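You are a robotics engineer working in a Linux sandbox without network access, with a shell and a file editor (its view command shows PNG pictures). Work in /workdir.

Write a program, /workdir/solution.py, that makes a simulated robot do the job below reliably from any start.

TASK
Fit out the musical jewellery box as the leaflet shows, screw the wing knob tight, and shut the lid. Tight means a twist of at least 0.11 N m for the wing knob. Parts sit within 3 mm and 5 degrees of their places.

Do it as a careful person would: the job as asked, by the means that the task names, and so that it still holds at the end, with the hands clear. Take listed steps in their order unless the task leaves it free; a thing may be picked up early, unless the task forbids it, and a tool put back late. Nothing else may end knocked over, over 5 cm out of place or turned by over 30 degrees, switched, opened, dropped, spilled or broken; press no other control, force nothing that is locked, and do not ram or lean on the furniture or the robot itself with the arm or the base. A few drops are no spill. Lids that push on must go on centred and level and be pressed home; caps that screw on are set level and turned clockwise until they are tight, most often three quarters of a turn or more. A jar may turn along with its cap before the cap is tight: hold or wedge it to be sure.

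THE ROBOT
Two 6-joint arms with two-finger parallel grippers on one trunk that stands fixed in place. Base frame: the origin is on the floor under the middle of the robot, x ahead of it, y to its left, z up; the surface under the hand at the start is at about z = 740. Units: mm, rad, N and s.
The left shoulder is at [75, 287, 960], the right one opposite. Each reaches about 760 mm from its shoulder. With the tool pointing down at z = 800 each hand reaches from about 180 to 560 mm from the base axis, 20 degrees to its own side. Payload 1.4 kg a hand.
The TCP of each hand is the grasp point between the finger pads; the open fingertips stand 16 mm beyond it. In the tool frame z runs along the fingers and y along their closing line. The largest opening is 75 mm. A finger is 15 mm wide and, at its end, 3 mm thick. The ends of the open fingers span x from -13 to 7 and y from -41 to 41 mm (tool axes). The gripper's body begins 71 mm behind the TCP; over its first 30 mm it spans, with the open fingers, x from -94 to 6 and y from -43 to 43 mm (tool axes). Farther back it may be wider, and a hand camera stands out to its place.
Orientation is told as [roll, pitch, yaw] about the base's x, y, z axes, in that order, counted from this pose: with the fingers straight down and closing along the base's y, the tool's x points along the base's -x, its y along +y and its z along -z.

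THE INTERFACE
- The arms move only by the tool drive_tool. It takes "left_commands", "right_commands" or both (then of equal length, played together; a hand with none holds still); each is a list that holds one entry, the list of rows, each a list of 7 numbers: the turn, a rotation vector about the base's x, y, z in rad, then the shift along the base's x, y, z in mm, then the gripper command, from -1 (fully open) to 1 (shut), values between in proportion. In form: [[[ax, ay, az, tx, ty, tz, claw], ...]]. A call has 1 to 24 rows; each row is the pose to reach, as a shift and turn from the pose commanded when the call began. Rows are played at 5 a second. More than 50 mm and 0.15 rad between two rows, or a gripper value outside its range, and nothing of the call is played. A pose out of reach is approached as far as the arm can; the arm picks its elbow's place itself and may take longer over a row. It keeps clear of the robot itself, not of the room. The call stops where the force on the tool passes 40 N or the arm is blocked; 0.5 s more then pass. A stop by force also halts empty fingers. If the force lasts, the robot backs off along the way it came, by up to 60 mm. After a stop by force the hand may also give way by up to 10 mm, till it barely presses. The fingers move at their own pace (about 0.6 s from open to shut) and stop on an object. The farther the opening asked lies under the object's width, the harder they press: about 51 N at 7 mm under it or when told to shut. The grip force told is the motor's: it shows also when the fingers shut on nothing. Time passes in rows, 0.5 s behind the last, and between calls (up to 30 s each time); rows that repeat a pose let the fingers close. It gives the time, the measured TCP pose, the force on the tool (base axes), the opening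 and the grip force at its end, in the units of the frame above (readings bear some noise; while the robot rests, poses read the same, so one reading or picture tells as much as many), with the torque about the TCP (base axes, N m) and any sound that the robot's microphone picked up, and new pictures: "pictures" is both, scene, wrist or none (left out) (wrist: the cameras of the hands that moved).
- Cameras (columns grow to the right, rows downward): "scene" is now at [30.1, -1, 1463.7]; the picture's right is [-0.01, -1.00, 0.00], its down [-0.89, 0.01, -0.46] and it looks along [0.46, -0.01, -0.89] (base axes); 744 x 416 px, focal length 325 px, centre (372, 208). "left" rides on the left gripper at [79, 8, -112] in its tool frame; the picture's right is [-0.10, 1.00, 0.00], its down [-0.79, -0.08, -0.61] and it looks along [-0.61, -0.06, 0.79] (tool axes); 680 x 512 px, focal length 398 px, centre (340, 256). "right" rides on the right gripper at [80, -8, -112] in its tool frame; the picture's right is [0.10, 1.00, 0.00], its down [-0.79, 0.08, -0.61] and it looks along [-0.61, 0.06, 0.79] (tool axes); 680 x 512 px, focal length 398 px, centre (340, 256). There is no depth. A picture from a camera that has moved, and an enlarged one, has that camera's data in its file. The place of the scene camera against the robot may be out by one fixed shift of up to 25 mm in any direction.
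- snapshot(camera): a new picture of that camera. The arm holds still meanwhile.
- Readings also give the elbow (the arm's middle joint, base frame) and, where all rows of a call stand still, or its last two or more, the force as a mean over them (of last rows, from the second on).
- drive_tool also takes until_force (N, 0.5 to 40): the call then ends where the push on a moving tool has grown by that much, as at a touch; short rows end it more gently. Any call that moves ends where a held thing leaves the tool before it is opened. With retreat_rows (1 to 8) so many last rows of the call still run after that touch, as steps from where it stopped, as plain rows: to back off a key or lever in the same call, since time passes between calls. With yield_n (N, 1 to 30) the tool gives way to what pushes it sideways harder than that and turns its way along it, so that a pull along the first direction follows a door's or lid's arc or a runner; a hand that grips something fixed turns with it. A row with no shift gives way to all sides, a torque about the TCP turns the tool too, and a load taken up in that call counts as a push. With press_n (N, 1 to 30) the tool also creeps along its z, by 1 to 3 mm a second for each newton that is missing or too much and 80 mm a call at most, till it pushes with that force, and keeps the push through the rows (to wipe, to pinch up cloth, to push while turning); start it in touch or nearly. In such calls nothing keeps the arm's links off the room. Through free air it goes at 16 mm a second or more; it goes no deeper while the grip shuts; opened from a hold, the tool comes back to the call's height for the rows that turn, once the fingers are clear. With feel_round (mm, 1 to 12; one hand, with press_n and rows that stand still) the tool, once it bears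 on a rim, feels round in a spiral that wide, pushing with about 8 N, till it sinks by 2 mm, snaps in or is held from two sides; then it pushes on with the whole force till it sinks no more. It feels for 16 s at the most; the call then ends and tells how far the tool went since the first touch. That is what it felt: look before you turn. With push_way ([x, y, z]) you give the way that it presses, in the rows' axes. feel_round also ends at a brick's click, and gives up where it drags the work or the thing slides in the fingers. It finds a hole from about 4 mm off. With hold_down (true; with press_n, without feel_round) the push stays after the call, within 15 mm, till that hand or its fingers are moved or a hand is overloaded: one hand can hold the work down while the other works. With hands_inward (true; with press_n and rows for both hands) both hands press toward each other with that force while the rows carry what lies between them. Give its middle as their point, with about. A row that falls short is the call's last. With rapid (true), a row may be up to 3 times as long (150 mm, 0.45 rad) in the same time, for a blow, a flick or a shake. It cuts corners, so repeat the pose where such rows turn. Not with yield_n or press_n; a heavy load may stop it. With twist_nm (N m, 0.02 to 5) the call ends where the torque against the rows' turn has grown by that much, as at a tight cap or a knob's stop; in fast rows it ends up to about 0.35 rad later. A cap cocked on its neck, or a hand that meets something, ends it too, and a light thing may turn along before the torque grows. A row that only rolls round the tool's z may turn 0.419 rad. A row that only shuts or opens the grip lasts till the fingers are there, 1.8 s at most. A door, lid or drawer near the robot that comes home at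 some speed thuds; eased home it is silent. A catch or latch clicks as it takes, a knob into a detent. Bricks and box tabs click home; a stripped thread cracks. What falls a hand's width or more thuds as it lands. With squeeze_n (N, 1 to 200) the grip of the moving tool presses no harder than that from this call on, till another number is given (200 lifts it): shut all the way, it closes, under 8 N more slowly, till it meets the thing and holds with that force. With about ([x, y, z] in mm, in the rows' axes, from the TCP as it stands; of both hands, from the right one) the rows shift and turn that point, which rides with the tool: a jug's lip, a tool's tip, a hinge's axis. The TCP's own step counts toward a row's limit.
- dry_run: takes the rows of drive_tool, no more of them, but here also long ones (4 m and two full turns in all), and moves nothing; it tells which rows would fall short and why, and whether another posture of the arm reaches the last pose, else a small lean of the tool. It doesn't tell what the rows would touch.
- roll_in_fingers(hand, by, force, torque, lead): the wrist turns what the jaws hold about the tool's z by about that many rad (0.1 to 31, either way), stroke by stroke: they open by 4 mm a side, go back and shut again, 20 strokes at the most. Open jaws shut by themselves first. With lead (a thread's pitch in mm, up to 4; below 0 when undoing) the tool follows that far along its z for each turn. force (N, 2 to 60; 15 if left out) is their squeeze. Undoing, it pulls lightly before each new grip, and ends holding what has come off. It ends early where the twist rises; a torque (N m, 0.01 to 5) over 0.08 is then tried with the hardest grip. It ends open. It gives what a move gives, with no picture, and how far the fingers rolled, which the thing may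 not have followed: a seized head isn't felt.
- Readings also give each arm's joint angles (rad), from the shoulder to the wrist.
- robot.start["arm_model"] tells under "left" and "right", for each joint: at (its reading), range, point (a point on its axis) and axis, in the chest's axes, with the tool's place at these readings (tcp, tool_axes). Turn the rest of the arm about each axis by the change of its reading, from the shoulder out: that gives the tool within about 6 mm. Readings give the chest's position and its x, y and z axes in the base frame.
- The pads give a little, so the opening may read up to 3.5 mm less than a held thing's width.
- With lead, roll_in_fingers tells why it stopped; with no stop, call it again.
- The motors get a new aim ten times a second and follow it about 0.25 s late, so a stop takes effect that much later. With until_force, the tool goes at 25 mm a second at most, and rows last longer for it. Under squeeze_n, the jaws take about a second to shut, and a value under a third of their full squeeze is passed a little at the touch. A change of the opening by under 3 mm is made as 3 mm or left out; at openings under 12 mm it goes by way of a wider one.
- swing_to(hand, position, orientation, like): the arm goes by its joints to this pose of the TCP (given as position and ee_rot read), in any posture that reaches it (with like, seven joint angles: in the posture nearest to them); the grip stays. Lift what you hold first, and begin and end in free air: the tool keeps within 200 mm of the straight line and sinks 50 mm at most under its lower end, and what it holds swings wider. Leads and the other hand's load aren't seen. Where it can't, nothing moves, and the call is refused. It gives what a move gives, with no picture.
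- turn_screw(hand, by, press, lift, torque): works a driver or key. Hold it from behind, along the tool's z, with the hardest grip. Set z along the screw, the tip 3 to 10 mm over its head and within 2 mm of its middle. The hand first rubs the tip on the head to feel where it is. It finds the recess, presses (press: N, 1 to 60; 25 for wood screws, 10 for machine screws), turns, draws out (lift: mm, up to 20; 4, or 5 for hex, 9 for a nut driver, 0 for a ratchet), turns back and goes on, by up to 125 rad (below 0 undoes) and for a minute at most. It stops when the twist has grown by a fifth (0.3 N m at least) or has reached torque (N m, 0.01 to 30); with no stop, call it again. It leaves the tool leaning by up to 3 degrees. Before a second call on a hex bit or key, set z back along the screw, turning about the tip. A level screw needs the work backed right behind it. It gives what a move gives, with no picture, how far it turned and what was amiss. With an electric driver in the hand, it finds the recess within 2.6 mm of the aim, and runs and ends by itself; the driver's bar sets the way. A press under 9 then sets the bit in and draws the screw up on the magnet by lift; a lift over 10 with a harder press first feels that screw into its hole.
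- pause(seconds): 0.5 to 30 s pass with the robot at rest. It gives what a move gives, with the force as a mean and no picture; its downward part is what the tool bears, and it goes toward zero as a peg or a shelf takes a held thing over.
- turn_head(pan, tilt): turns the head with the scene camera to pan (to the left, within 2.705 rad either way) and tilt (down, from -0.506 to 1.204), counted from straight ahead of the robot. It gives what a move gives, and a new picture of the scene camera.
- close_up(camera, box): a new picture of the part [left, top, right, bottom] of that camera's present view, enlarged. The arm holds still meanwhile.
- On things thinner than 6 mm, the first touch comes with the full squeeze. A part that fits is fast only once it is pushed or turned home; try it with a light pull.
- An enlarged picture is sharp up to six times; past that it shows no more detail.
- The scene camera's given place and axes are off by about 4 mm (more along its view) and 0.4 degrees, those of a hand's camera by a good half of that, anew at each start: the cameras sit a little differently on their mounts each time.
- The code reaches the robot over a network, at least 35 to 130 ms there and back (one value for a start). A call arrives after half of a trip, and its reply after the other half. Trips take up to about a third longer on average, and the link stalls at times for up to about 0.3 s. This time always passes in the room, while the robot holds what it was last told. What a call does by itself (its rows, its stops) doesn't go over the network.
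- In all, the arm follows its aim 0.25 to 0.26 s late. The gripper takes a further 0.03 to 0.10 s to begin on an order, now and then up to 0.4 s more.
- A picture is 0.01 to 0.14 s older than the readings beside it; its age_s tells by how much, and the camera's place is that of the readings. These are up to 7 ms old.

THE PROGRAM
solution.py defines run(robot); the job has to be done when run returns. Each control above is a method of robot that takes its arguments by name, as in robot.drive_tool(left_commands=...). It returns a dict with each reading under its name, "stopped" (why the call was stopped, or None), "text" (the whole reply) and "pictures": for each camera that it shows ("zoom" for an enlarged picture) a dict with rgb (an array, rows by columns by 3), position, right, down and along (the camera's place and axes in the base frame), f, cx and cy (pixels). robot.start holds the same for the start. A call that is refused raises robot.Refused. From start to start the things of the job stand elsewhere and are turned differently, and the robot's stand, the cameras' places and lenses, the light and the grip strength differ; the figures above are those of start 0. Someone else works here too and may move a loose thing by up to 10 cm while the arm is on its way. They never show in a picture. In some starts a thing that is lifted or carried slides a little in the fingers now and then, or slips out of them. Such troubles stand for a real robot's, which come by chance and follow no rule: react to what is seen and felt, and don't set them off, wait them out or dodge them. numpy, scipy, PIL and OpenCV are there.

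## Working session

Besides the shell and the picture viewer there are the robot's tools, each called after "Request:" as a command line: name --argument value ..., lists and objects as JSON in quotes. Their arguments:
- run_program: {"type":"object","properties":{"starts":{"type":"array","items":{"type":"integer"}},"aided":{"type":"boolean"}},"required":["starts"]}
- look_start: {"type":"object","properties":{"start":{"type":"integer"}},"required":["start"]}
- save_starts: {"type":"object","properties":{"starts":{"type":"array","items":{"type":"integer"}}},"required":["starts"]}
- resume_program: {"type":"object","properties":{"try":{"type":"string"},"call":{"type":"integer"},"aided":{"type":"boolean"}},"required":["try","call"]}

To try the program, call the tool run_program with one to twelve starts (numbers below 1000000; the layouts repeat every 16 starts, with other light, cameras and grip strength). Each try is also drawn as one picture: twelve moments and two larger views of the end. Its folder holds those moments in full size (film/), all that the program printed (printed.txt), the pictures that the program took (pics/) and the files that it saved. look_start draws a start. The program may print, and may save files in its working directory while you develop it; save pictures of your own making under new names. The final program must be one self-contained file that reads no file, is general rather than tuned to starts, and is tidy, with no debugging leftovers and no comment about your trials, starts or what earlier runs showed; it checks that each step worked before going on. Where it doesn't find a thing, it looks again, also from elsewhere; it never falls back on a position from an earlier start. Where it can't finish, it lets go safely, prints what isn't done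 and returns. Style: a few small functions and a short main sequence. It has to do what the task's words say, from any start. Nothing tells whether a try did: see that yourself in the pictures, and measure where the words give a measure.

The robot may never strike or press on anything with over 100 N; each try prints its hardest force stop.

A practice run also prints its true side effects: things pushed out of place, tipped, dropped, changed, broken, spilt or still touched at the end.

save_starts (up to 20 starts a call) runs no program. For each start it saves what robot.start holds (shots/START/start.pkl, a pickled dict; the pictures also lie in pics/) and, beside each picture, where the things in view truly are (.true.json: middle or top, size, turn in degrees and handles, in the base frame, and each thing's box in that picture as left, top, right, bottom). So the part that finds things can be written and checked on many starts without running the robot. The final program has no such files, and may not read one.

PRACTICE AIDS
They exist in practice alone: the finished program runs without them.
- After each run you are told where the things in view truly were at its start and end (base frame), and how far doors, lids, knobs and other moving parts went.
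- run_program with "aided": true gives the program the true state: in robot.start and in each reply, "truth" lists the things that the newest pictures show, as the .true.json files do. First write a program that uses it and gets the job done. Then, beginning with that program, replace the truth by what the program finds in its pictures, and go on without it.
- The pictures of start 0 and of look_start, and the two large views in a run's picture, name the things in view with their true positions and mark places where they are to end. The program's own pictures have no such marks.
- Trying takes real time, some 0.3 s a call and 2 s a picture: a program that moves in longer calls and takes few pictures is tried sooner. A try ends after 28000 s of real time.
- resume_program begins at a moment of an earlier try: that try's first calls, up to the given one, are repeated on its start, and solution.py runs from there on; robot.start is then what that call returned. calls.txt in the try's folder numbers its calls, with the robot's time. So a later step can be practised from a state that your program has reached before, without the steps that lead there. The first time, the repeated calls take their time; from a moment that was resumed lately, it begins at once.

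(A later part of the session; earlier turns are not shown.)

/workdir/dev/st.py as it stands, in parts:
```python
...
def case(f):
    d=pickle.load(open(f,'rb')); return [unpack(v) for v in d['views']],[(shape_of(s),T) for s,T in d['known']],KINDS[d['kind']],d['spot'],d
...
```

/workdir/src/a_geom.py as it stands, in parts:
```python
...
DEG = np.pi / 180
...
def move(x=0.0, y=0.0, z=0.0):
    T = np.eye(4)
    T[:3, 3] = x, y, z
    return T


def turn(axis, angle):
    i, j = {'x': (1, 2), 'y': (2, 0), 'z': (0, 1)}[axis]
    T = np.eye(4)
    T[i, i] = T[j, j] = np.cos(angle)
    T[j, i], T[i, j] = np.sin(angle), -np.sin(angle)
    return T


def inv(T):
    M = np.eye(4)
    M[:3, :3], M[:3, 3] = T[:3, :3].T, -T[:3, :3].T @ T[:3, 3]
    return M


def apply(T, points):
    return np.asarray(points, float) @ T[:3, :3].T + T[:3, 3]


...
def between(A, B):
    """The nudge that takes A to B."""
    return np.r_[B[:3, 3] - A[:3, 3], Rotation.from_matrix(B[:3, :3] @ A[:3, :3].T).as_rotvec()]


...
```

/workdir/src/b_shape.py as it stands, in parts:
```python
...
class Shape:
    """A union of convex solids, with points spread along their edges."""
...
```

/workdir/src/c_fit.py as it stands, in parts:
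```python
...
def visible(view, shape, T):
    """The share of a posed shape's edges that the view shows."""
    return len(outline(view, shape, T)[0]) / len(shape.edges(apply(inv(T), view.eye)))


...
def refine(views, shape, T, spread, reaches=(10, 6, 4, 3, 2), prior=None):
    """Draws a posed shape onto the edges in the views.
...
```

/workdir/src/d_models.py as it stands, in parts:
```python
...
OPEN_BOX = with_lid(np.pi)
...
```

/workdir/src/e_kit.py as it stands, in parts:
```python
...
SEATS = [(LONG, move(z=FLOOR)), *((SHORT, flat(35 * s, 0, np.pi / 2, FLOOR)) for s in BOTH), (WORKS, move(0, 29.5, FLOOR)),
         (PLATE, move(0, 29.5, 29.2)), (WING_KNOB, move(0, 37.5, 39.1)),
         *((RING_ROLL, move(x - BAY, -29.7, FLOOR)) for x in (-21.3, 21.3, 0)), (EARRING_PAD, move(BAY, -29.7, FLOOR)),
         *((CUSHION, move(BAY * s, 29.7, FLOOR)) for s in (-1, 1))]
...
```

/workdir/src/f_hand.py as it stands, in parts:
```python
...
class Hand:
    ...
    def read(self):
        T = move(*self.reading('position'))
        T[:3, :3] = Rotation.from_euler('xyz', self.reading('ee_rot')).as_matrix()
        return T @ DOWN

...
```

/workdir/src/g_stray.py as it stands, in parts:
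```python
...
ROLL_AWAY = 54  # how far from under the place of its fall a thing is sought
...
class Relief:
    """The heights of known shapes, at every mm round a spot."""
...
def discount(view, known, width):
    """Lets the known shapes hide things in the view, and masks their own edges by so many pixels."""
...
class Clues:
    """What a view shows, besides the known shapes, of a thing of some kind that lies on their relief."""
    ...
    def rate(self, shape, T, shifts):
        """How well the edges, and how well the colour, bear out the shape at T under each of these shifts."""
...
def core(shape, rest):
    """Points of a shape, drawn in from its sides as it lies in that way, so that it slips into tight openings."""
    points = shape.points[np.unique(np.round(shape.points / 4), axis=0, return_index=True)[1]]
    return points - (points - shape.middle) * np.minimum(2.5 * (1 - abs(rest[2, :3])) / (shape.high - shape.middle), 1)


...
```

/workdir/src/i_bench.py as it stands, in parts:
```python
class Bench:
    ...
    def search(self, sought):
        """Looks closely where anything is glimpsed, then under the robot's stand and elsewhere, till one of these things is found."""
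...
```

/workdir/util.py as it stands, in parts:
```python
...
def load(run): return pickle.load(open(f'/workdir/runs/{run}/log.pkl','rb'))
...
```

View /tmp/a.png

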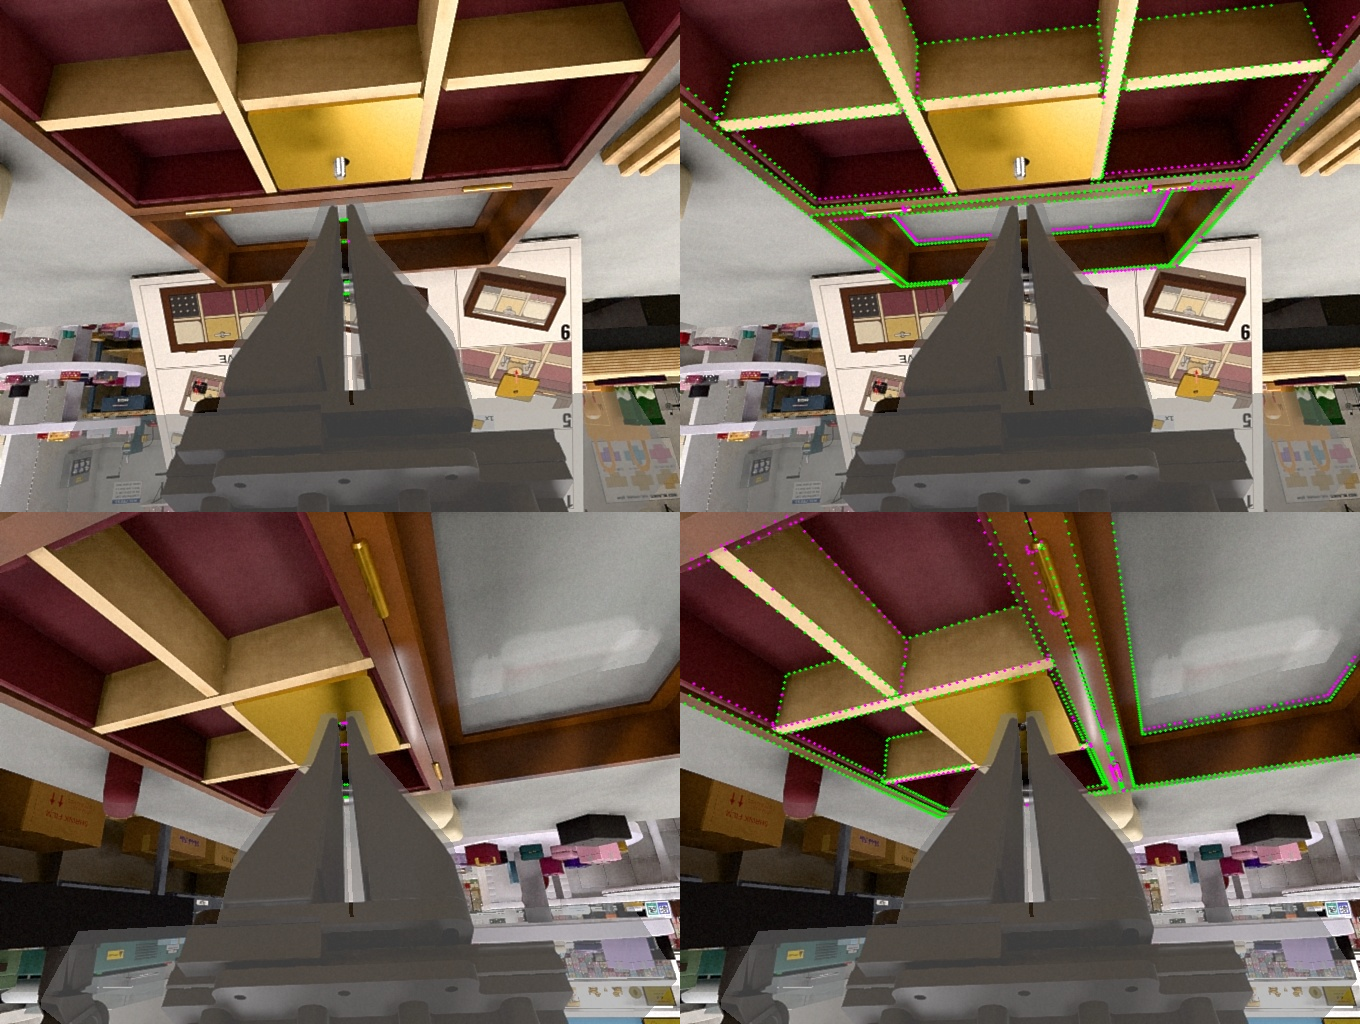

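View /workdir/runs/056_start148/stray574.jpg

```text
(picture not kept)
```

```bash
cd /workdir && sed -n 246,262p runs/056_start148/notes.txt | cut -c1-200; cat dev/st.py; cat dev/env.py | head -40
```

```text
457 676s way wing knob 23.57 [('left', False, 12, 0, 0), ('right', 0, 4, 20, 0)]
459 686s held 0.57 [-0.6 0.0 -0.4 -0.0 0.6 0.1]
463 694s pass 0.41 [-1.4 2.7 -2.0 -1.1 -1.1 1.7]
465 697s pass 0.37 [0.7 0.4 0.3 -0.2 -0.1 0.1]
467 701s wings 0
471 706s seize 3.20 4
475 715s held 0.62 [1.2 0.1 0.4 -0.0 0.4 0.1]
478 722s held 0.55 [0.7 -0.0 0.3 0.0 -0.2 0.0]
492 740s peck [5.2 3.6 11.0 1.2 -1.4 0.0] [-1.7 -1.8 -4.1 -0.3 0.4 0.1] 5.40 [0.02, 0.05, 0.0]
496 746s way wing knob 6.71 [('left', 30, 4, 36, 0), ('left', 30, 4, 20, 0)]
503 763s sight wing knob 0.54 [0.6 -6.2 -2.2 -0.2 -0.0 -0.2]
505 765s sight wing knob 0.52 [-2.2 -2.4 1.0 0.0 0.0 0.1]
518 782s wings 2
521 784s seize 3.20 4
524 788s slid 0.04 0.07 [-5.4 -0.0 -2.9 -0.0 0.2 0.0]
524 788s held 0.04 [0.8 -0.0 0.3 -0.0 -0.6 0.0]
524 788s way wing knob 5.76 [('left', False, 4, 0, 0), ('left', 30, 4, 20, 0)]
"""python3 dev/st.py runs/NNN/strayKKK.pkl ... : reruns stray, draws /tmp/a.png"""
exec(open('/workdir/dev/env.py').read())
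KINDS={k.name:k for k in (LONG,SHORT,WORKS,PLATE,WING_KNOB,RING_ROLL,CUSHION,EARRING_PAD)}
NM={'box':'jewellery box','movement':'music movement','cover':'movement cover','pillow':'watch pillow'}
def unpack(F):
    P=F['pose']; v=View(dict(rgb=cv2.imdecode(F['rgb'],1),f=F['f'],cx=F['centre'][0]+.5,cy=F['centre'][1]+.5,position=P[:3,3],right=P[:3,0],down=P[:3,1],along=P[:3,2]))
    v.mask=np.unpackbits(F['mask'])[:v.mask.size].reshape(v.mask.shape)>0; v.blockers=[(Shape(b,50),M,m) for b,M,m in F['blockers']]; return v
SH=[OPEN_BOX,RACK,REST]+[k.shape for k in KINDS.values()]
def shape_of(sol): return next(s for s in SH if len(s.solids)==len(sol) and s.solids[0].shape==sol[0].shape and np.allclose(s.solids[0],sol[0]))
def case(f):
    d=pickle.load(open(f,'rb')); return [unpack(v) for v in d['views']],[(shape_of(s),T) for s,T in d['known']],KINDS[d['kind']],d['spot'],d
if __name__=='__main__':
  rows=[]
  for f in sys.argv[1:]:
    views,known,kind,spot,d=case(f); t0=time.time(); m,T=stray(views,known,kind,spot)
    tr=[x for t in d['truth'] if t for x in (t['things'] if isinstance(t,dict) else t) if x['name']==NM.get(kind.name,kind.name) and norm(np.array(x['centre'][:2])-spot[:2,3])<130]
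    print(f,kind.name,'%.2f (was %.2f)'%(m,d['out'][0]),apply(T,kind.shape.middle).round(),'tilt %d'%(np.arccos(T[2,2])/DEG),'%.0fs'%(time.time()-t0),sorted({(*x['centre'],x.get('tilt')) for x in tr}),flush=True)
    ims=[]
    for v in views:
        v.mask=np.ones_like(v.mask); c=v.project(apply(T,kind.shape.middle)); im=overlay(v,[(kind.shape,T)],1,(0,255,0)); ims.append(im.crop((c[0]-150,c[1]-110,c[0]+150,c[1]+110)))
    rows.append(np.hstack([np.array(i) for i in ims]+[np.zeros((220,300,3),np.uint8)]*(3-len(ims))))
  Image.fromarray(np.vstack(rows)).save('/tmp/a.png')
import glob
for f in sorted(glob.glob('/workdir/src/*.py'))+['/workdir/dev/tools.py']: exec(compile(open(f).read(),f,'exec'))
```

```bash
cd /workdir && cat src/c_fit.py | sed -n 60,200p; grep -n "KNOB\|MOVEMENT\|COVER" -A3 src/d_models.py
```

```text
    index = shape.edges(apply(inv(T), view.eye))
    index = index[view.shows(apply(T, shape.points[index]))]
    points = apply(T, shape.points[index])
    uv = view.project(points)
    tangent, outward = (view.project(points + 0.1 * way[index] @ T[:3, :3].T) - uv for way in (shape.along, shape.n1 + shape.n2))
    normal = tangent[:, ::-1] * (1, -1) / (np.linalg.norm(tangent, axis=1, keepdims=True) + 1e-9)
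    return index, points, uv, np.copysign(1, (normal * outward).sum(1, keepdims=True)) * normal


def visible(view, shape, T):
    """The share of a posed shape's edges that the view shows."""
    return len(outline(view, shape, T)[0]) / len(shape.edges(apply(inv(T), view.eye)))


def rarity(normal):
    """Weights, of mean one, that give the few edges in an odd direction their say."""
    sector = np.round(np.arctan2(normal[:, 1], normal[:, 0]) * 8 / np.pi).astype(int) % 8
    counts = np.bincount(sector, minlength=8)
    weight = (counts + np.roll(counts, 1) + np.roll(counts, -1) + 0.03 * len(normal))[sector] ** -0.7
    return sector, weight / weight.mean()


def edge_profiles(view, uv, normal, reach):
    """Edge strength, from 0 to 1, at whole pixels along each normal."""
    offsets = np.arange(-reach - 2, reach + 3)
    line = uv[:, None] + offsets[:, None] * normal[:, None]
    side = (normal[:, ::-1] * (1, -1))[:, None]
    tones = [view.sample(line + k * side) for k in (-1.5, 0, 1.5)]
    mean = sum(tones) / 3
    across = contrast(mean[:, 2:] - mean[:, :-2]) / 2
    along = contrast(tones[2] - tones[0])[:, 1:-1] / 3
    strength = np.maximum(across - 0.8 * along - 0.006, 0)
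    return strength / (strength + 0.03), across


def match_edges(view, uv, normal, reach):
    """For each point, the offset along its normal to the likeliest edge, and how sure that edge is."""
    strength, across = edge_profiles(view, uv, normal, reach)
    peak = (across[:, 1:-1] >= across[:, 2:]) & (across[:, 1:-1] > across[:, :-2])
    offsets = np.arange(-reach, reach + 1)
    merit = peak * strength[:, 1:-1] * np.exp(-0.5 * (offsets / (0.7 * reach)) ** 2)
    best, rows = merit.argmax(1), np.arange(len(uv))
    a, b, c = (across[rows, best + k] for k in range(3))
    fine = np.clip(0.5 * (a - c) / (a - 2 * b + c - 1e-9), -0.5, 0.5)
    return offsets[best] + fine, (peak * strength[:, 1:-1])[rows, best]


def refine(views, shape, T, spread, reaches=(10, 6, 4, 3, 2), prior=None):
    """Draws a posed shape onto the edges in the views.

    spread is the prior's doubt in mm and rad and, where a seventh is given, the pixels by which blur may swell the outline.
    Gives the pose, the share of its outline that is borne out, and the pose's information matrix."""
    prior = T if prior is None else prior
    belief = np.diag(1 / np.r_[spread, 1e-4][:7] ** 2)
    support, information = 0.0, belief
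    for reach in reaches:
        rows, offsets, sure = [], [], []
        for view in views:
            _, points, uv, normal = outline(view, shape, T)
            if len(uv):
                offset, weight = match_edges(view, uv, normal, reach)
                local = apply(inv(view.pose), points)
                slope = np.c_[normal, -(normal * local[:, :2]).sum(1) / local[:, 2]] * view.f / local[:, 2:]
                slope = slope @ view.pose[:3, :3].T
                rows.append(np.c_[slope, np.cross(points - T[:3, 3], slope), np.ones(len(uv))])
                offsets.append(offset)
                sure.append(weight * rarity(normal)[1])
        if sum(map(len, rows)) < 10:
            return T, 0.0, belief[:6, :6]
        rows, offsets, sure = np.vstack(rows), np.concatenate(offsets), np.concatenate(sure)
        d, back = np.zeros(7), np.r_[between(T, prior), 0]
        for scale in reach * np.array([0.7, 0.45, 0.3, 0.22]):
            weight = sure / (1 + ((offsets - rows @ d) / scale) ** 2) ** 2 / max(1.0, 2 * scale) ** 2
            information = belief + rows.T @ (rows * weight[:, None])
            d = np.linalg.solve(information, rows.T @ (weight * offsets) + belief @ back)
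        support = float(np.mean(sure * np.exp(-0.5 * (offsets - rows @ d) ** 2)))
        T = nudge(T, d[:6])
    return T, support, information[:6, :6]


def edge_maps(tone):
    """Edge strength, from 0 to 1, across each of eight directions."""
    gy, gx = np.gradient(tone, axis=(0, 1))
    slopes = np.array([contrast(gx * np.cos(a) + gy * np.sin(a)) for a in np.arange(8) * np.pi / 8], np.float32)
    maps = np.maximum(slopes - np.roll(slopes, 4, 0) - 0.006, 0)
    return maps / (maps + 0.04)


def slide_onto(view, shape, T, reach, turns=(0.0,), grain=1.2, keep=3):
    """The best few poses among those that are T slid across the view and turned about the vertical."""
    poses = [nudge(T, np.array([0, 0, 0, 0, 0, angle])) for angle in turns]
    drawn = [(M, *outline(view, shape, M)[1:]) for M in poses]
    drawn = [item for item in drawn if len(item[1]) > 10]
    if not drawn:
        return []
    scale = view.f / np.mean([apply(inv(view.pose), points)[:, 2].mean() for _, points, _, _ in drawn])
    cell = max(1.0, grain * scale)
    n = int(np.ceil(reach * scale / cell))
    spanned = np.vstack([uv for _, _, uv, _ in drawn])
    corner = spanned.min(0) - (n + 2) * cell
    grid = corner + cell * np.moveaxis(np.indices((np.ptp(spanned, axis=0) / cell).astype(int) + 2 * n + 6), 0, -1)
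    grid = grid.transpose(1, 0, 2).astype(np.float32)
    tone = cv2.remap(cv2.GaussianBlur(view.tone, (0, 0), 0.45 * cell), grid, None, cv2.INTER_LINEAR)
    seen = ndimage.minimum_filter(cv2.remap(view.mask.astype(np.uint8), grid, None, cv2.INTER_NEAREST), 5) > 0
    windows = sliding_window_view(np.where(seen, edge_maps(tone), UNSEEN), (2 * n + 1, 2 * n + 1), (1, 2))
    found = []
    for M, _, uv, normal in drawn:
        thin = 1 + len(uv) // 300
        col, row = (np.round((uv[::thin] - corner) / cell).astype(int) - n).T
        sector, weight = rarity(normal[::thin])
        score = np.average(windows[sector, row, col], axis=0, weights=weight)
        for r, c in np.argwhere((score == ndimage.maximum_filter(score, 5)) & (score > 0.75 * score.max())):
            found.append((score[r, c], move(*view.pose[:3, :2] @ (c - n, r - n) * cell / scale) @ M))
    return [M for _, M in sorted(found, key=lambda item: -item[0])[:keep]]


def locate(view, shape, T, spread, reach, variants=((0,) * 6,)):
    """The best fit of a shape within reach mm of T, or of T nudged by one of the variants, and its support."""
    def best(guesses):
        rough = sorted((refine([view], shape, M, spread, (9, 6, 4), T) for M in guesses), key=lambda fit: -fit[1])
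        return max((refine([view], shape, M, spread, (4, 3, 2, 2), T) for M, _, _ in rough[:3]), key=lambda fit: fit[1])

    grain = max(0.8, shape.radius / 60)
    starts = [nudge(T, np.array(d)) for d in variants]
    fit = best([T] + [M for start in starts for M in slide_onto(view, shape, start, reach, grain=grain, keep=2)])
    for _ in range(3):
        rival = best(neighbours(view, shape, fit[0], fit[2])) if fit[1] else fit
        if rival[1] < fit[1] + 0.01:
            break
        fit = rival
    return fit[:2]


def neighbours(view, shape, T, information):
    """Poses that put the outline some pixels away, since a fit may have caught on an edge next to the right one."""
    _, points, uv, normal = outline(view, shape, T)
    units = np.array([1, 1, 1, *[1 / shape.radius] * 3])
    for way in np.linalg.eigh(information * units * units[:, None])[1].T * units:
        moved = view.project(apply(nudge(T, way) @ inv(T), points)) - uv
        size = min(1 / (np.sqrt(np.mean((moved * normal).sum(1) ** 2)) + 1e-6), 0.012 * shape.radius + 0.2)
        yield from (nudge(T, pixels * size * way) for pixels in (-12, -5, 5, 12))
60:MOVEMENT = Shape([slab(56, 44, 2, [(0, 0), (0, 4)], 2), lathe([(13, 4), (13, 22), (12, 23)], 0, 8),
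61-                  lathe([(2.55, 23), (2.55, 34), (1.7, 35)], 0, 8, 12),
62-                  lathe([(5.55, -16.7), (5.55, 16.7)], 11.7, -14.4, 16)[:, ::-1]]
63-                 + [disc(3, 21 * s, 8, 4) for s in BOTH]
--
65:COVER = Shape([slab(62, 52.4, 2.2, [(0, 0), (0, 4.8)], 2), disc(3.4, 0, 8, 4.8)], step=1.5)
66:KNOB = Shape([lathe([(6, 0), (6, 12), (5, 13)]), disc(2.85, 0, 0, -0.05, 12), block(-8.5, 8.5, -2, 2, 13.1, 22)]
67-             + [lathe([(7.5, -2.03), (7.5, 2.03)], 8.5 * s, 18.5)[:, [0, 2, 1]] for s in BOTH], step=1)
68-ROLL = Shape([slab(20.7, 53, 2, [(0, 0), (0, 17.6)], 2), slab(20.7, 53.3, 9.5, [(0, 17.6)] + rounding(6, 31.5, 1), 3)],
69-             step=1.5, crease=170)
```

```bash
cd /workdir && cat > /tmp/t1.py <<'E'
exec(open('/workdir/dev/st.py').read().split("if __name__")[0])
for f in sorted(glob.glob('runs/056_start148/stray*.pkl'))[:4]:
    views,known,kind,spot,d=case(f)
    box=[T for s,T in known if s is OPEN_BOX][0]
    shape=kind.shape; middle=apply(spot,shape.middle)
    relief = Relief(known, move(*middle), int(shape.radius + 2 * ROLL_AWAY + 40))
    clues = [Clues(view, known, relief, kind) for view in views]
    coarse = Shape(shape.solids, max(1.5, shape.radius / 20), shape.crease)
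    for v in views: discount(v,known,3)
    out=[]
    for yaw in np.arange(0,np.pi,0.25):
        T,s,_=refine(views,shape,box@SEATS[5][1]@turn('z',yaw),(3,3,2,.12,.12,.1),(8,6,4,3,2))
        shown = np.mean([visible(view, shape, T) for view in views])
        colour = np.mean([clue.rate(coarse, T, np.zeros((1, 3)))[1] for clue in clues])
        lift = relief.lift(apply(T, core(shape, T)))
        out.append((s,shown,colour,lift,between(box@SEATS[5][1],T)))
    s=max(out,key=lambda o:o[0]); print(f,len(views),np.round(s[:4],2),s[4][:3].round(1),(s[4][3:]/DEG).round(0), apply(inv(box),spot[:3,3]).round(1))
E
python3 /tmp/t1.py
```

```text
runs/056_start148/stray574.pkl 3 [ 0.49  0.48  0.59 -8.26] [-0.2 -0.8  1.8] [  2.  -3. 165.] [-11.8  41.1  38. ]
runs/056_start148/stray607.pkl 3 [ 0.54  0.48  0.6  -7.98] [-0.9 -0.4  1.4] [  1.   1. 165.] [-12.5  34.5  37.9]
runs/056_start148/stray687.pkl 3 [ 0.56  0.49  0.6  -7.06] [ 0.2 -0.3  0.6] [  2.  -3. 165.] [-13.1  34.6  37.9]
runs/056_start148/stray720.pkl 3 [ 0.53  0.5   0.6  -7.36] [ 0.5 -0.8  0.9] [  1.  -2. 164.] [-11.9  34.4  37.9]
```

```bash
cd /workdir && cat > /tmp/t1.py <<'E'
exec(open('/workdir/dev/st.py').read().split("if __name__")[0])
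import os
for f in sorted(glob.glob('runs/*/stray*.pkl')):
    d=pickle.load(open(f,'rb'))
    if d['kind']!='wing knob': continue
    try: views,known,kind,spot,d=case(f)
    except StopIteration: print(f,'old'); continue
    box=[T for s,T in known if s is OPEN_BOX]
    if not box: print(f,'no box'); continue
    box=box[0]
    shape=kind.shape
    for v in views: discount(v,known,3)
    out=[]
    for yaw in np.arange(0,np.pi,0.25):
        T,s,_=refine(views,shape,box@SEATS[5][1]@turn('z',yaw),(1,1,2,.03,.03,.2),(8,6,4,3,2))
        out.append((s,between(box@SEATS[5][1],T)))
    s=max(out,key=lambda o:o[0]); print(f,len(views),'%.2f'%s[0],s[1][:3].round(1),(s[1][3:]/DEG).round(0), 'was %.2f'%d['out'][0],apply(inv(box),d['out'][1][:3,3]).round(0),'tilt %d'%(np.arccos(d['out'][1][2,2])/DEG))
E
python3 /tmp/t1.py
```

```text
runs/056_start148/stray574.pkl 3 0.48 [-0.1 -0.8  2.2] [  1.  -1. 164.] was 0.21 [ 0. 43. 33.] tilt 2
runs/056_start148/stray607.pkl 3 0.53 [-0.5 -0.3  1.4] [ -0.   0. 166.] was 0.16 [ 0. 44. 33.] tilt 2
runs/056_start148/stray687.pkl 3 0.56 [ 0.2 -0.6  1.2] [  1.  -1. 164.] was 0.18 [ 1. 42. 33.] tilt 0
runs/056_start148/stray720.pkl 3 0.53 [ 0.4 -0.7  1.1] [  1.  -2. 165.] was 0.19 [ 0. 42. 33.] tilt 0
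runs/056_start148/stray770.pkl 3 0.57 [ 0.8 -0.3  0.3] [  2.  -2. 164.] was 0.21 [ 0. 44. 33.] tilt 1
runs/056_start148/stray803.pkl 3 0.62 [ 0.2 -0.4  0.9] [  1.  -0. 164.] was 0.20 [ 0. 44. 33.] tilt 1
runs/056_start148/stray853.pkl 3 0.58 [-0.3 -0.3  1.6] [  0.  -1. 164.] was 0.18 [ 2. 43. 33.] tilt 4
runs/056_start148/stray886.pkl 3 0.55 [ 0.1 -0.3  1.2] [  1.  -1. 164.] was 0.19 [ 0. 43. 33.] tilt 1
runs/056_start148/stray934.pkl 3 0.51 [ 2.1 -0.1 -1.7] [  2.  -0. 162.] was 0.22 [ 1. 42. 33.] tilt 1
runs/056_start148/stray967.pkl 3 0.58 [-0.1 -0.4  1.6] [  0.  -1. 164.] was 0.20 [ 0. 44. 33.] tilt 3
```

```bash
cd /workdir && cat dev/_inj.py dev/_s1.py dev/_s2.py; ls runs | sed 's/_start.*//' | uniq -c | tr '\n' ' '; ls runs/*/stray*.pkl | wc -l; find / -name "stray*.pkl" -not -path "/workdir/runs/*" 2>/dev/null | head; df -h /workdir | tail -1
```

```text
ARM=[None]
_drive=Hand.drive
def _inj(s,poses,**o):
    a=ARM[0]
    if a and s.load and s.load.kind is a['kind']:
        b=a['b']; seat=b.box.pose@a['seat']
        a.setdefault('z0',(s.pose@s.held)[2,3]); a.setdefault('d0',norm((s.pose@s.held-seat)[:2,3]))
        for k,T in enumerate(poses):
            P=s.pose@inv(s.read)@T@s.held; d=norm((P-seat)[:2,3])
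            if (a['mode']=='lift' and P[2,3]-a['z0']>35+28*a['u'] or a['mode']=='carry' and d<a['d0']*(0.15+0.6*a['u'])
                    or a['mode']=='seat' and d<12 and (P-seat)[2,3]<a['kind'].entry+12+25*a['u']):
                ARM[0]=None; _drive(s,poses[:k+1],**o)
                thing,s.load=s.load,None
                note('INJECT',a['mode'],thing.kind.name,(s.pose@s.held)[:3,3].round())
                s.grip(min(75,s.gap+14)); s.grip(s.gap-14)
                thing.lose(s.pose@s.held); raise Trouble(f'the {thing.kind.name} has slipped out (injected)')
    return _drive(s,poses,**o)
Hand.drive=_inj
def run(robot):
    rng=np.random.default_rng(int(robot.start['pictures']['scene']['rgb'].sum()))
    b=Bench(robot); todo=list(enumerate(steps())); left=[]
    todo,drops=script(robot,rng,todo)
    print('drops',drops)
    try:
        for k,(name,step) in todo:
            checkpoint(b,str(k)); note('STEP',name)
            ARM[0]=dict(b=b,kind=SEATS[k][0],seat=SEATS[k][1],mode=drops[k],u=rng.random()) if k in drops else None
            if not attempt(b,step):
                left.append(name); note('GAVE UP',name); attempt(b,stand_clear)
                if k<6: break
            save()
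        ARM[0]=None; attempt(b,stand_clear); print('left:',left)
    finally: save()
TRIES=4
def script(robot,rng,todo):
    if norm(np.array(truth(robot.start,'jewellery box')[0]['centre'][:2])-(521,61))<9: return [todo[9]],{}
    ks=sorted(rng.choice([0,1,2,3,4],2,replace=False).tolist())
    return todo[:5],{k:str(rng.choice(['lift','lift','carry','seat'])) for k in ks}
TRIES=3
RNG=np.random.default_rng(0); ERR={}
_enter=enter
def enter(bench,hand,seat,misses):
    e=ERR.setdefault(id(hand.load),float(RNG.choice([-4,-3,3,4])))
    note('FORCED',e); return _enter(bench,hand,seat@move(e),misses)
def script(robot,rng,todo):
    global RNG; RNG=rng
    return todo[:3],{}
      1 002       1 003       8 004       8 005       1 006       1 007       2 008       1 009       1 010       1 011       8 012       1 013       2 014       2 015       2 016       2 017       2 018       2 019       2 020       2 021       1 022       1 023       1 024       1 025       4 026       2 027       2 028       8 029       4 030       1 031       1 032       1 033       1 034       3 035       1 036       1 037       4 038       4 039       1 040       1 041       4 042       1 043       1 044       4 045       6 046       5 047       2 048       6 049      10 050       1 051       2 052      12 053      12 054       6 055      12 056       1 tmp 68
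/dev/vda        252G   18G   64G  22% /
```

```bash
cd /workdir && for s in 146 151 154; do echo "== $s"; grep -n "STEP screw" -A45 runs/056_start$s/notes.txt | grep -v "peck\|held\|stroke" | cut -c1-150 | head -32; done
```

```text
== 146
169:350 553s STEP screw on the wing knob
170-350 553s way wing knob 24.13 [('left', 20, 12, 44, 0), ('right', 0, 4, 20, 0)]
171-350 553s way wing knob 19.50 [('left', 17, 12, 44, 0), ('right', 0, 4, 20, 0)]
172-354 584s sight wing knob 0.53 [-5.5 -4.7 -5.4 -0.0 0.1 0.7]
173-356 586s sight wing knob 0.53 [-0.2 -1.6 -0.4 0.0 0.0 -0.2]
175-364 596s sight wing knob 0.54 [0.9 1.3 -0.7 0.0 -0.0 0.0]
176-368 601s seize 10.10 12
178-371 605s way wing knob 18.63 [('left', False, 12, 0, 0), ('right', 0, 4, 20, 0)]
180-377 629s pass 0.38 [-8.0 -4.1 8.5 1.2 1.7 1.3]
181-379 631s pass 0.38 [0.4 1.2 -0.1 0.1 0.2 -0.1]
182-382 636s wings 0
183-385 640s seize 0.00 4
184-385 640s TROUBLE the fingers missed the wing knob
186-389 644s way wing knob 18.73 [('left', False, 12, 0, 0), ('right', 0, 4, 20, 0)]
188-397 670s pass 0.38 [-7.4 -4.4 8.3 1.3 1.5 1.2]
189-399 673s pass 0.37 [0.8 1.2 -0.3 0.0 0.1 -0.0]
190-402 677s wings 0
191-405 682s seize 0.00 4
192-405 682s TROUBLE the fingers missed the wing knob
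194-409 686s way wing knob 19.82 [('left', False, 12, 0, 0), ('right', 0, 4, 20, 0)]
195-413 703s slid 0.49 0.56 [-3.7 -0.1 4.0 -0.7 3.7 -0.5]
197-417 712s pass 0.37 [4.9 4.3 -2.7 -2.2 -0.3 1.2]
198-419 715s pass 0.36 [0.8 0.9 0.4 -0.1 -0.0 0.0]
199-422 720s wings 0
200-426 725s seize 3.20 4
204-442 753s way wing knob 2.76 [('right', 0, 4, 36, 0), ('right', 0, 4, 20, 0)]
205-446 758s sight wing knob 0.50 [-0.3 0.6 -2.5 0.3 -0.1 -0.1]
206-448 760s sight wing knob 0.47 [1.2 -0.9 -0.4 0.0 0.0 0.5]
207-451 764s wings 0
208-454 767s seize 3.20 4
210-457 771s way wing knob 2.42 [('right', False, 4, 0, 0), ('right', 0, 4, 20, 0)]
212-461 784s sight box 0.64 [9.5 7.5 1.6 -0.2 -0.2 0.3]
== 151
125:227 338s STEP screw on the wing knob
126-227 338s way wing knob 23.61 [('left', 20, 12, 44, 0), ('right', 0, 4, 20, 0)]
127-231 350s sight wing knob 0.66 [-11.0 -5.6 -3.7 0.2 0.1 0.4]
128-233 353s sight wing knob 0.61 [0.2 0.3 0.3 0.0 0.0 -0.0]
130-242 362s sight wing knob 0.57 [1.5 1.3 -0.9 0.0 0.0 0.2]
131-246 367s seize 10.90 12
133-249 371s way wing knob 20.39 [('left', False, 12, 0, 0), ('right', 0, 4, 20, 0)]
135-255 390s pass 0.39 [-2.4 -3.2 9.9 1.1 -0.2 3.0]
136-257 392s pass 0.37 [-0.2 0.0 -0.7 0.2 0.2 0.3]
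137-261 398s wings 0
138-264 402s seize 0.00 4
139-264 402s TROUBLE the fingers missed the wing knob
141-268 406s way wing knob 20.87 [('left', False, 12, 0, 0), ('right', 10, 4, 20, 0)]
143-275 427s pass 0.40 [5.7 0.9 2.2 -1.3 -1.9 0.5]
144-277 430s pass 0.39 [0.5 1.4 -0.4 0.1 0.1 -0.1]
145-279 433s wings 0
146-283 439s seize 3.10 4
150-298 465s way wing knob 3.95 [('left', 20, 4, 36, 0), ('left', 20, 4, 20, 0)]
151-304 480s sight wing knob 0.57 [-7.9 -3.0 -0.6 0.5 0.6 -0.0]
152-306 482s sight wing knob 0.57 [-0.4 -0.6 -0.2 0.0 0.1 -0.2]
153-309 486s wings 0
154-312 489s seize 3.10 4
156-315 493s way wing knob 3.55 [('left', False, 4, 0, 0), ('left', 20, 4, 20, 0)]
158-318 500s sight box 0.72 [-2.2 -1.7 1.7 -0.7 -0.3 -0.1]
160-321 504s sight box 0.71 [0.1 -0.3 -0.2 -0.0 -0.0 -0.1]
165-348 540s sight box 0.75 [-0.7 1.2 -0.3 0.2 0.2 0.1]
166-348 540s thread 105 [0.5 0.7 -0.0 0.5 0.1 -104.6] [-6.5, 4.1, 0.8]
167-353 546s sight box 0.77 [-0.4 0.1 1.3 -0.1 -0.0 -0.0]
168-353 546s inspect wing knob 0.75 [-0.0 0.2 -1.1 0.1 -0.1 0.1]
169-353 546s proud -1.06
== 154
166:356 537s STEP screw on the wing knob
167-356 537s way wing knob inf None
168-356 537s way wing knob 23.40 [('left', 17, 12, 44, 0), ('right', 0, 4, 20, 0)]
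169-360 555s sight wing knob 0.49 [-10.8 -1.7 -4.2 0.0 0.1 0.7]
170-362 558s sight wing knob 0.59 [0.8 0.2 -0.3 0.0 0.0 0.0]
172-377 575s sight wing knob 0.59 [-0.2 -0.3 -1.8 0.1 0.1 -0.5]
173-390 590s TROUBLE the fingers do not get down to the wing knob
174-392 594s way wing knob inf None
175-392 594s way wing knob inf None
176-392 594s way wing knob 41.84 [('left', 17, 12, 36, 0), ('right', 0, 4, 20, 0)]
177-396 607s sight wing knob 0.51 [-0.5 -0.9 -1.9 0.1 0.0 0.3]
178-398 609s sight wing knob 0.51 [0.5 0.1 -0.2 0.0 0.0 -0.1]
180-413 626s sight wing knob 0.64 [1.0 3.5 -6.3 0.1 0.2 -8.3]
181-426 641s TROUBLE the fingers do not get down to the wing knob
182-428 645s way wing knob inf None
183-428 645s way wing knob 26.59 [('left', 17, 12, 44, 0), ('right', 0, 4, 20, 0)]
184-428 645s way wing knob 26.59 [('left', 17, 12, 44, 0), ('right', 0, 4, 20, 0)]
185-432 667s sight wing knob 0.52 [0.7 1.2 -1.4 -0.0 -0.0 -6.5]
186-434 669s sight wing knob 0.61 [0.3 -0.4 0.1 -0.0 0.0 -0.5]
188-447 683s sight wing knob 0.57 [-0.7 2.2 -1.1 0.0 0.0 -0.0]
189-454 692s seize 10.20 12
191-457 695s way wing knob 18.31 [('left', False, 12, 0, 0), ('right', 0, 4, 20, 0)]
192-459 706s slid 0.49 0.52 [-1.3 -0.1 2.5 -0.0 1.8 -0.2]
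194-463 714s pass 0.38 [2.9 -1.0 2.0 -0.1 -1.2 -0.4]
195-465 717s pass 0.38 [0.2 0.6 -0.2 -0.0 -0.1 -0.1]
196-470 724s wings 0
197-474 729s seize 3.20 4
201-491 757s way wing knob 1.33 [('right', 0, 4, 36, 0), ('right', 0, 4, 20, 0)]
202-495 761s sight wing knob 0.50 [0.0 -0.1 0.8 -0.2 -0.1 0.4]
203-497 764s sight wing knob 0.46 [0.1 0.1 -0.3 0.0 -0.0 -0.1]
204-500 767s wings 0
205-503 770s seize 3.00 4
```

```bash
cd /workdir && for d in runs/056_start*; do echo "== $d"; awk '/STEP fit the earring/,/STEP shut/' $d/notes.txt | grep -E "way|release|inspect|hemmed|seize|pressed" | awk '{ $1=""; $2=""; print }' | grep -v "inf None" | awk '/ way /{w=$0; next} /seize/{s=$2; next} /release/{print w, "gap",s; print; next} {print}' | sed 's/earring //; s/np.int64//g' | cut -c1-120 | paste -sd' ' | sed 's/ way /\n/g' | sed 's/  */ /g; s/\[(.*), (/(/' | cut -c1-230; done 2>&1 | head -60
```

```text
== runs/056_start144
 
pad 5.50 ('right', 20, 62, 75, 11)] gap 46.90 release [-0.8 0.1 9.6 -0.0 0.5 0.1] inspect pad 0.74 [-0.5 0.1 -0.4 -0.0 0.1 0.1] 
pillow 4.31 ('left', 11, 62, 75, 9)] gap 46.80 release [-2.9 4.3 1.4 1.0 -0.2 0.0] hemmed 58.90 75 inspect pillow 0.92 [-2.1 1.0 -0.6 0.0 -0.8 0.1] 
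pillow 4.95 ('right', 11, 62, 75, 11)] gap 46.00 release [-0.9 0.1 9.0 -0.3 -1.3 -0.1] inspect pillow 0.88 [-0.3 0.0 -0.6 0.2 -0.4 -0.2]
== runs/056_start145
 
pad 2.33 ('right', 1, 62, 75, 7)] gap 45.40 release [0.2 -1.0 4.1 0.1 -0.1 -0.2] hemmed 58.50 75 inspect pad 0.71 [-0.3 0.5 -1.0 -0.1 -0.1 -0.1] 
pillow 3.64 ('right', 0, 62, 75, 9)] gap 48.20 release [1.6 -0.1 10.2 -0.4 0.3 -0.2] inspect pillow 0.83 [1.4 -0.7 1.7 -0.2 0.5 0.5] 
pillow 3.97 ('right', 1, 62, 75, 10)] gap 42.80 release [0.5 0.2 10.6 0.0 -1.0 0.2] inspect pillow 0.91 [0.3 -0.2 1.3 0.4 -0.4 -0.2]
== runs/056_start146
 
pad 2.81 ('right', 0, 51.8, 67.8, 8)] gap 40.00 release [-5.4 -0.5 7.7 -0.3 1.4 0.1] inspect pad 0.74 [-0.9 -0.7 -1.0 -0.6 -0.6 0.4] 
pillow 3.74 ('right', 22, 62, 75, 7)] gap 42.90 release [0.8 -2.2 8.5 -0.1 -1.6 -0.3] inspect pillow 0.85 [1.6 -1.5 1.2 -0.2 0.2 0.2] 
pillow 4.97 ('right', 11, 49, 56, 9)] gap 36.80 release [-1.2 0.9 8.5 1.1 -0.2 0.3] inspect pillow 0.90 [-1.5 0.3 1.6 -0.5 0.4 -0.3]
== runs/056_start147
 
pad 5.15 ('right', 0, 62, 75, 12)] gap 46.60 release [2.3 -0.6 8.1 -0.1 0.9 -0.2] hemmed 59.80 75 inspect pad 0.78 [-0.9 0.8 -0.8 0.1 0.7 -0.2] 
pillow 4.55 ('right', 1, 62, 75, 11)] gap 46.60 release [0.7 -1.5 9.7 0.0 -0.2 -0.4] hemmed 70.00 75 inspect pillow 0.85 [0.7 -1.2 0.6 -0.1 0.0 -0.3] 
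pillow 4.11 ('right', 11, 62, 75, 10)] gap 46.60 release [-2.3 0.4 6.4 0.2 -0.9 -0.2] hemmed 59.00 75 inspect pillow 0.91 [-1.9 -0.3 -0.5 0.2 -0.7 -0.3]
== runs/056_start148

== runs/056_start150
 
pad 5.22 ('right', 10, 51.8, 67.8, 11)] gap 40.00 release [0.2 -0.2 6.8 -0.4 0.5 0.0] hemmed 49.70 67.80 inspect pad 0.77 [1.1 -1.1 -1.3 0.3 -0.0 0.4] 
pillow 7.45 ('right', 31, 49, 56, 9)] gap 34.50 release [-1.9 -1.3 4.4 0.2 -0.7 -0.3] hemmed 49.70 56 hemmed 49.90 56 inspect pillow 0.91 [-1.4 0.4 0.3 -0.0 0.1 -0.1] 
pillow 3.14 ('right', 0, 62, 75, 8)] gap 43.90 release [-1.0 1.8 6.1 0.2 -0.2 0.2] inspect pillow 0.74 [0.4 1.8 1.2 -0.6 -0.0 0.2]
== runs/056_start151
 
pad 4.64 ('right', 1, 62, 75, 11)] gap 49.30 release [-0.3 -0.3 6.1 -0.3 3.1 0.2] hemmed 58.80 75 hemmed 58.10 75 inspect pad 0.76 [0.1 -0.5 -1.0 -0.2 0.3 0.5] 
pillow 5.90 ('right', 20, 62, 75, 9)] gap 42.50 release [-3.0 -5.9 1.5 -1.2 0.2 -0.3] hemmed 58.10 75 hemmed 59.80 75 inspect pillow 0.89 [-1.3 -0.3 -0.4 -0.2 -0.5 0.0] 
pillow 5.61 ('right', 20, 62, 75, 11)] gap 42.80 release [-1.1 -2.6 9.0 -0.1 0.5 -0.2] inspect pillow 0.87 [-0.2 -1.2 0.7 0.1 0.2 -0.1]
== runs/056_start152
 
pad 4.36 ('right', 11, 51.8, 67.8, 10)] gap 39.90 release [-3.2 -0.4 8.0 0.4 0.5 0.4] inspect pad 0.76 [-0.6 -0.0 -2.2 0.6 -1.4 0.3] 
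pillow 4.08 ('right', 11, 49, 56, 8)] gap 33.30 release [-0.7 -1.2 7.8 1.5 0.6 0.1] inspect pillow 0.87 [-1.2 0.0 1.1 0.3 -0.1 -0.3] 
pillow 3.85 ('right', 0, 62, 75, 10)] gap 42.80 release [0.1 -1.6 8.8 -0.6 0.8 -0.3] inspect pillow 0.91 [0.6 -1.0 1.4 0.4 0.1 0.2]
== runs/056_start154
 
pad 2.30 ('right', 1, 51.8, 67.8, 7)] gap 40.00 release [-1.1 -0.2 8.3 -5.5 2.1 0.5] inspect pad 0.77 [-0.5 -0.5 -0.7 -1.1 -0.6 -0.8] 
pillow 2.55 ('right', 1, 62, 75, 7)] gap 48.20 release [0.6 0.6 6.7 0.0 0.3 0.0] inspect pillow 0.93 [1.1 0.5 0.8 -0.1 0.1 -0.2] 
pillow 4.47 ('right', 1, 62, 75, 11)] gap 48.00 release [1.3 0.2 10.7 0.1 0.6 0.4] inspect pillow 0.87 [-0.1 0.6 0.6 0.1 -0.2 -0.5]
== runs/056_start156
 
pad 7.00 ('right', 10, 62, 75, 14)] gap 49.10 release [-0.7 1.9 10.9 0.3 -0.2 0.3] inspect pad 0.77 [-0.3 1.4 -1.5 -0.6 0.3 -0.3] 
pillow 6.77 ('right', 20, 49, 56, 11)] gap 37.00 release [-2.9 0.2 5.7 0.5 0.6 0.1] hemmed 49.10 56 hemmed 50.00 56 inspect pillow 0.77 [-1.4 0.6 -0.7 0.3 -0.4 -0.1] 
pillow 4.29 ('right', 11, 62, 75, 10)] gap 46.60 release [-2.8 0.3 6.1 -0.3 -1.1 0.3] hemmed 59.80 75 inspect pillow 0.81 [-1.7 -0.1 -0.5 0.3 -0.6 -0.0]
== runs/056_start158
 
pad 8.56 ('right', 40, 51.8, 67.8, 11)] gap 40.30 release [-1.3 -1.0 14.6 0.0 0.1 0.1] inspect pad 0.73 [-1.1 0.7 -0.7 0.9 -0.1 -0.1] 
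pillow 4.53 ('right', 10, 49, 56, 8)] gap 34.60 release [-1.5 -0.9 9.3 -0.5 -0.3 -0.4] hemmed 50.20 56 inspect pillow 0.83 [-1.6 -1.6 1.1 -0.3 0.2 -0.1] 
pillow 1.63 ('right', 8, 62, 75, 3)] gap 46.20 release [-0.8 -1.6 1.2 -0.0 -0.1 -0.5] inspect pillow 0.93 [-0.9 -1.4 0.7 0.3 -0.6 -0.1]
== runs/056_start159
 
pad 3.71 ('right', 10, 62, 75, 9)] gap 45.80 release [0.2 -2.0 6.4 -0.1 0.7 -0.2] hemmed 59.60 75 inspect pad 0.75 [-0.2 1.1 -1.7 -0.9 0.6 -0.5] 
pillow 7.87 ('right', 20, 49, 56, 10)] gap 37.20 release [-2.7 -0.8 2.2 -0.3 0.8 -0.3] hemmed 47.70 56 hemmed 48.20 56 inspect pillow 0.84 [-0.9 -0.8 1.1 -0.1 -0.2 -1.2] 
pillow 5.71 ('right', 20, 62, 75, 11)] gap 48.00 release [0.5 0.1 10.3 0.3 0.1 -0.3] inspect pillow 0.85 [0.7 0.2 0.9 0.1 -0.4 0.9]
```

```bash
cd /workdir && sed -n 1,77p src/d_models.py | grep -n "PILLOW\|PAD\|BOX" ; ls shots | head -3; python3 - <<'E'
import json,glob
f=sorted(glob.glob('/workdir/shots/*/pics/*scene*.true.json'))[0]
d=json.load(open(f)); d=d['things'] if isinstance(d,dict) and 'things' in d else d
for t in d:
    if any(k in t['name'] for k in('pillow','pad','roll','box')): print({k:v for k,v in t.items() if k!='box'})
E
```

```text
27:BOX = Shape([block(-105, 105, -60, 60, 0, 6)]
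46:    return joined((BOX, move()), (LID, lid_at(angle)))
49:OPEN_BOX = with_lid(np.pi)
70:PILLOW = Shape([slab(62, 49, 8.8, rounding(6.1, 0, -1) + rounding(5.8, 34, 1), 3)], step=2)
71:PAD = Shape([slab(62, 51.8, 1, [(0, 0), (0, 29.2)], 2)]
0
1
10
{'name': 'jewellery box', 'centre': [440.0, -55.0, 757.0], 'size': [224.0, 134.0, 34.0], 'yaw': -90.0, 'tilt': 0, 'foot_top_z': [740.0, 774.0]}
{'name': 'ring roll', 'centre': [604.0, -331.0, 757.0], 'size': [21.0, 53.0, 33.0], 'yaw': -26.0, 'tilt': 0, 'foot_top_z': [740.0, 773.0]}
{'name': 'ring roll', 'centre': [295.0, -402.0, 757.0], 'size': [21.0, 53.0, 33.0], 'yaw': -42.0, 'tilt': 0, 'foot_top_z': [740.0, 773.0]}
{'name': 'ring roll', 'centre': [615.0, -398.0, 757.0], 'size': [21.0, 53.0, 33.0], 'yaw': -105.0, 'tilt': 0, 'foot_top_z': [740.0, 773.0]}
{'name': 'watch pillow', 'centre': [287.0, -101.0, 757.0], 'size': [62.0, 49.0, 35.0], 'yaw': -46.0, 'tilt': 0, 'foot_top_z': [740.0, 775.0]}
{'name': 'watch pillow', 'centre': [425.0, -212.0, 757.0], 'size': [62.0, 49.0, 35.0], 'yaw': 14.0, 'tilt': 0, 'foot_top_z': [740.0, 775.0]}
{'name': 'earring pad', 'centre': [579.0, -244.0, 755.0], 'size': [62.0, 52.0, 30.0], 'yaw': -44.0, 'tilt': 0, 'foot_top_z': [740.0, 770.0]}
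{'name': 'jewellery box glass lid', 'centre': [575.0, -55.0, 753.0], 'handles': [[642.0, -55.0, 758.0]], 'moves': 'turns', 'axis': [0.0, 1.0, 0.0], 'pivot': [507.0, -55.0, 774.0], 'now': 180.0, 'shut_open': [0.0, 180.0]}
```

```bash
cd /workdir && python3 - <<'E'
import glob,re,pickle,numpy as np
exec(open('dev/env.py').read())
R=[]
for d in sorted(glob.glob('runs/0[3-5]*_start*')):
    try: ck=pickle.load(open(d+'/ck.pkl','rb')); txt=open(d+'/notes.txt').read().splitlines()
    except Exception: continue
    step=None
    for l in txt:
        m=re.search(r'CHECKPOINT (\d+)',l)
        if m: step=m.group(1)
        m=re.search(r'inspect pillow ([\d.]+) \[(.*)\]',l)
        if m and step in ck and float(m.group(1))>0.6:
            v=np.array(m.group(2).split(),float); B=ck[step]['things'][0]['pose']
            if B is None: continue
            o=v[:3]@B[:3,:3]
            if abs(o[2])<3: R.append((d[5:],int(step),*o.round(1),round(float(np.hypot(*o[:2])),1)))
A=np.array([r[1:] for r in R])
for s in (10,11):
    a=A[A[:,0]==s]; print(s,len(a),'mean',a[:,1:4].mean(0).round(2),'sd',a[:,1:4].std(0).round(2)); print(' X',np.sort(a[:,1])); print(' Y',np.sort(a[:,2]))
print(sorted(R,key=lambda r:-r[-1])[:8])
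E
```

```text
10 27 mean [ 0.29 -0.06  0.64] sd [0.9  1.13 0.87]
 X [-1.2 -1.2 -1.  -1.  -0.8 -0.7 -0.6 -0.5 -0.4 -0.1  0.1  0.2  0.3  0.3  0.6  0.8  0.8  0.8  0.8  1.1  1.2  1.2  1.3  1.3  1.4  1.4  1.6]
 Y [-2.1 -1.9 -1.4 -1.3 -1.3 -1.2 -1.1 -1.  -0.9 -0.8 -0.8 -0.5 -0.2  0.3  0.3  0.3  0.5  0.6  0.7  0.8  0.8  1.   1.3  1.5  1.5  1.6  1.7]
11 29 mean [ 0.3  -0.38  0.68] sd [0.9  1.13 0.9 ]
 X [-1.6 -0.9 -0.8 -0.6 -0.6 -0.4 -0.3 -0.3 -0.2 -0.2 -0.1 -0.1 -0.   0.1  0.2  0.2  0.2  0.2  0.7  1.   1.1  1.1  1.1  1.1  1.1  1.2  1.2  1.4  2.9]
 Y [-1.9 -1.8 -1.8 -1.7 -1.6 -1.5 -1.5 -1.5 -1.2 -1.1 -0.9 -0.9 -0.7 -0.5 -0.5 -0.3 -0.3 -0.2  0.   0.1  0.2  0.3  0.3  0.4  0.7  1.   1.6  2.1  2.1]
[('030_start2', 11, np.float64(2.9), np.float64(0.0), np.float64(1.9), 2.9), ('049_start118', 11, np.float64(1.4), np.float64(2.1), np.float64(-1.0), 2.5), ('046_start65', 11, np.float64(1.1), np.float64(2.1), np.float64(1.6), 2.4), ('056_start144', 10, np.float64(-1.0), np.float64(-2.1), np.float64(-0.6), 2.3), ('056_start158', 10, np.float64(1.3), np.float64(-1.9), np.float64(1.1), 2.3), ('045_start59', 11, np.float64(-1.6), np.float64(-1.5), np.float64(-0.5), 2.2), ('056_start146', 10, np.float64(1.6), np.float64(1.5), np.float64(1.2), 2.2), ('045_start52', 10, np.float64(-1.2), np.float64(1.6), np.float64(1.7), 2.0)]
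```

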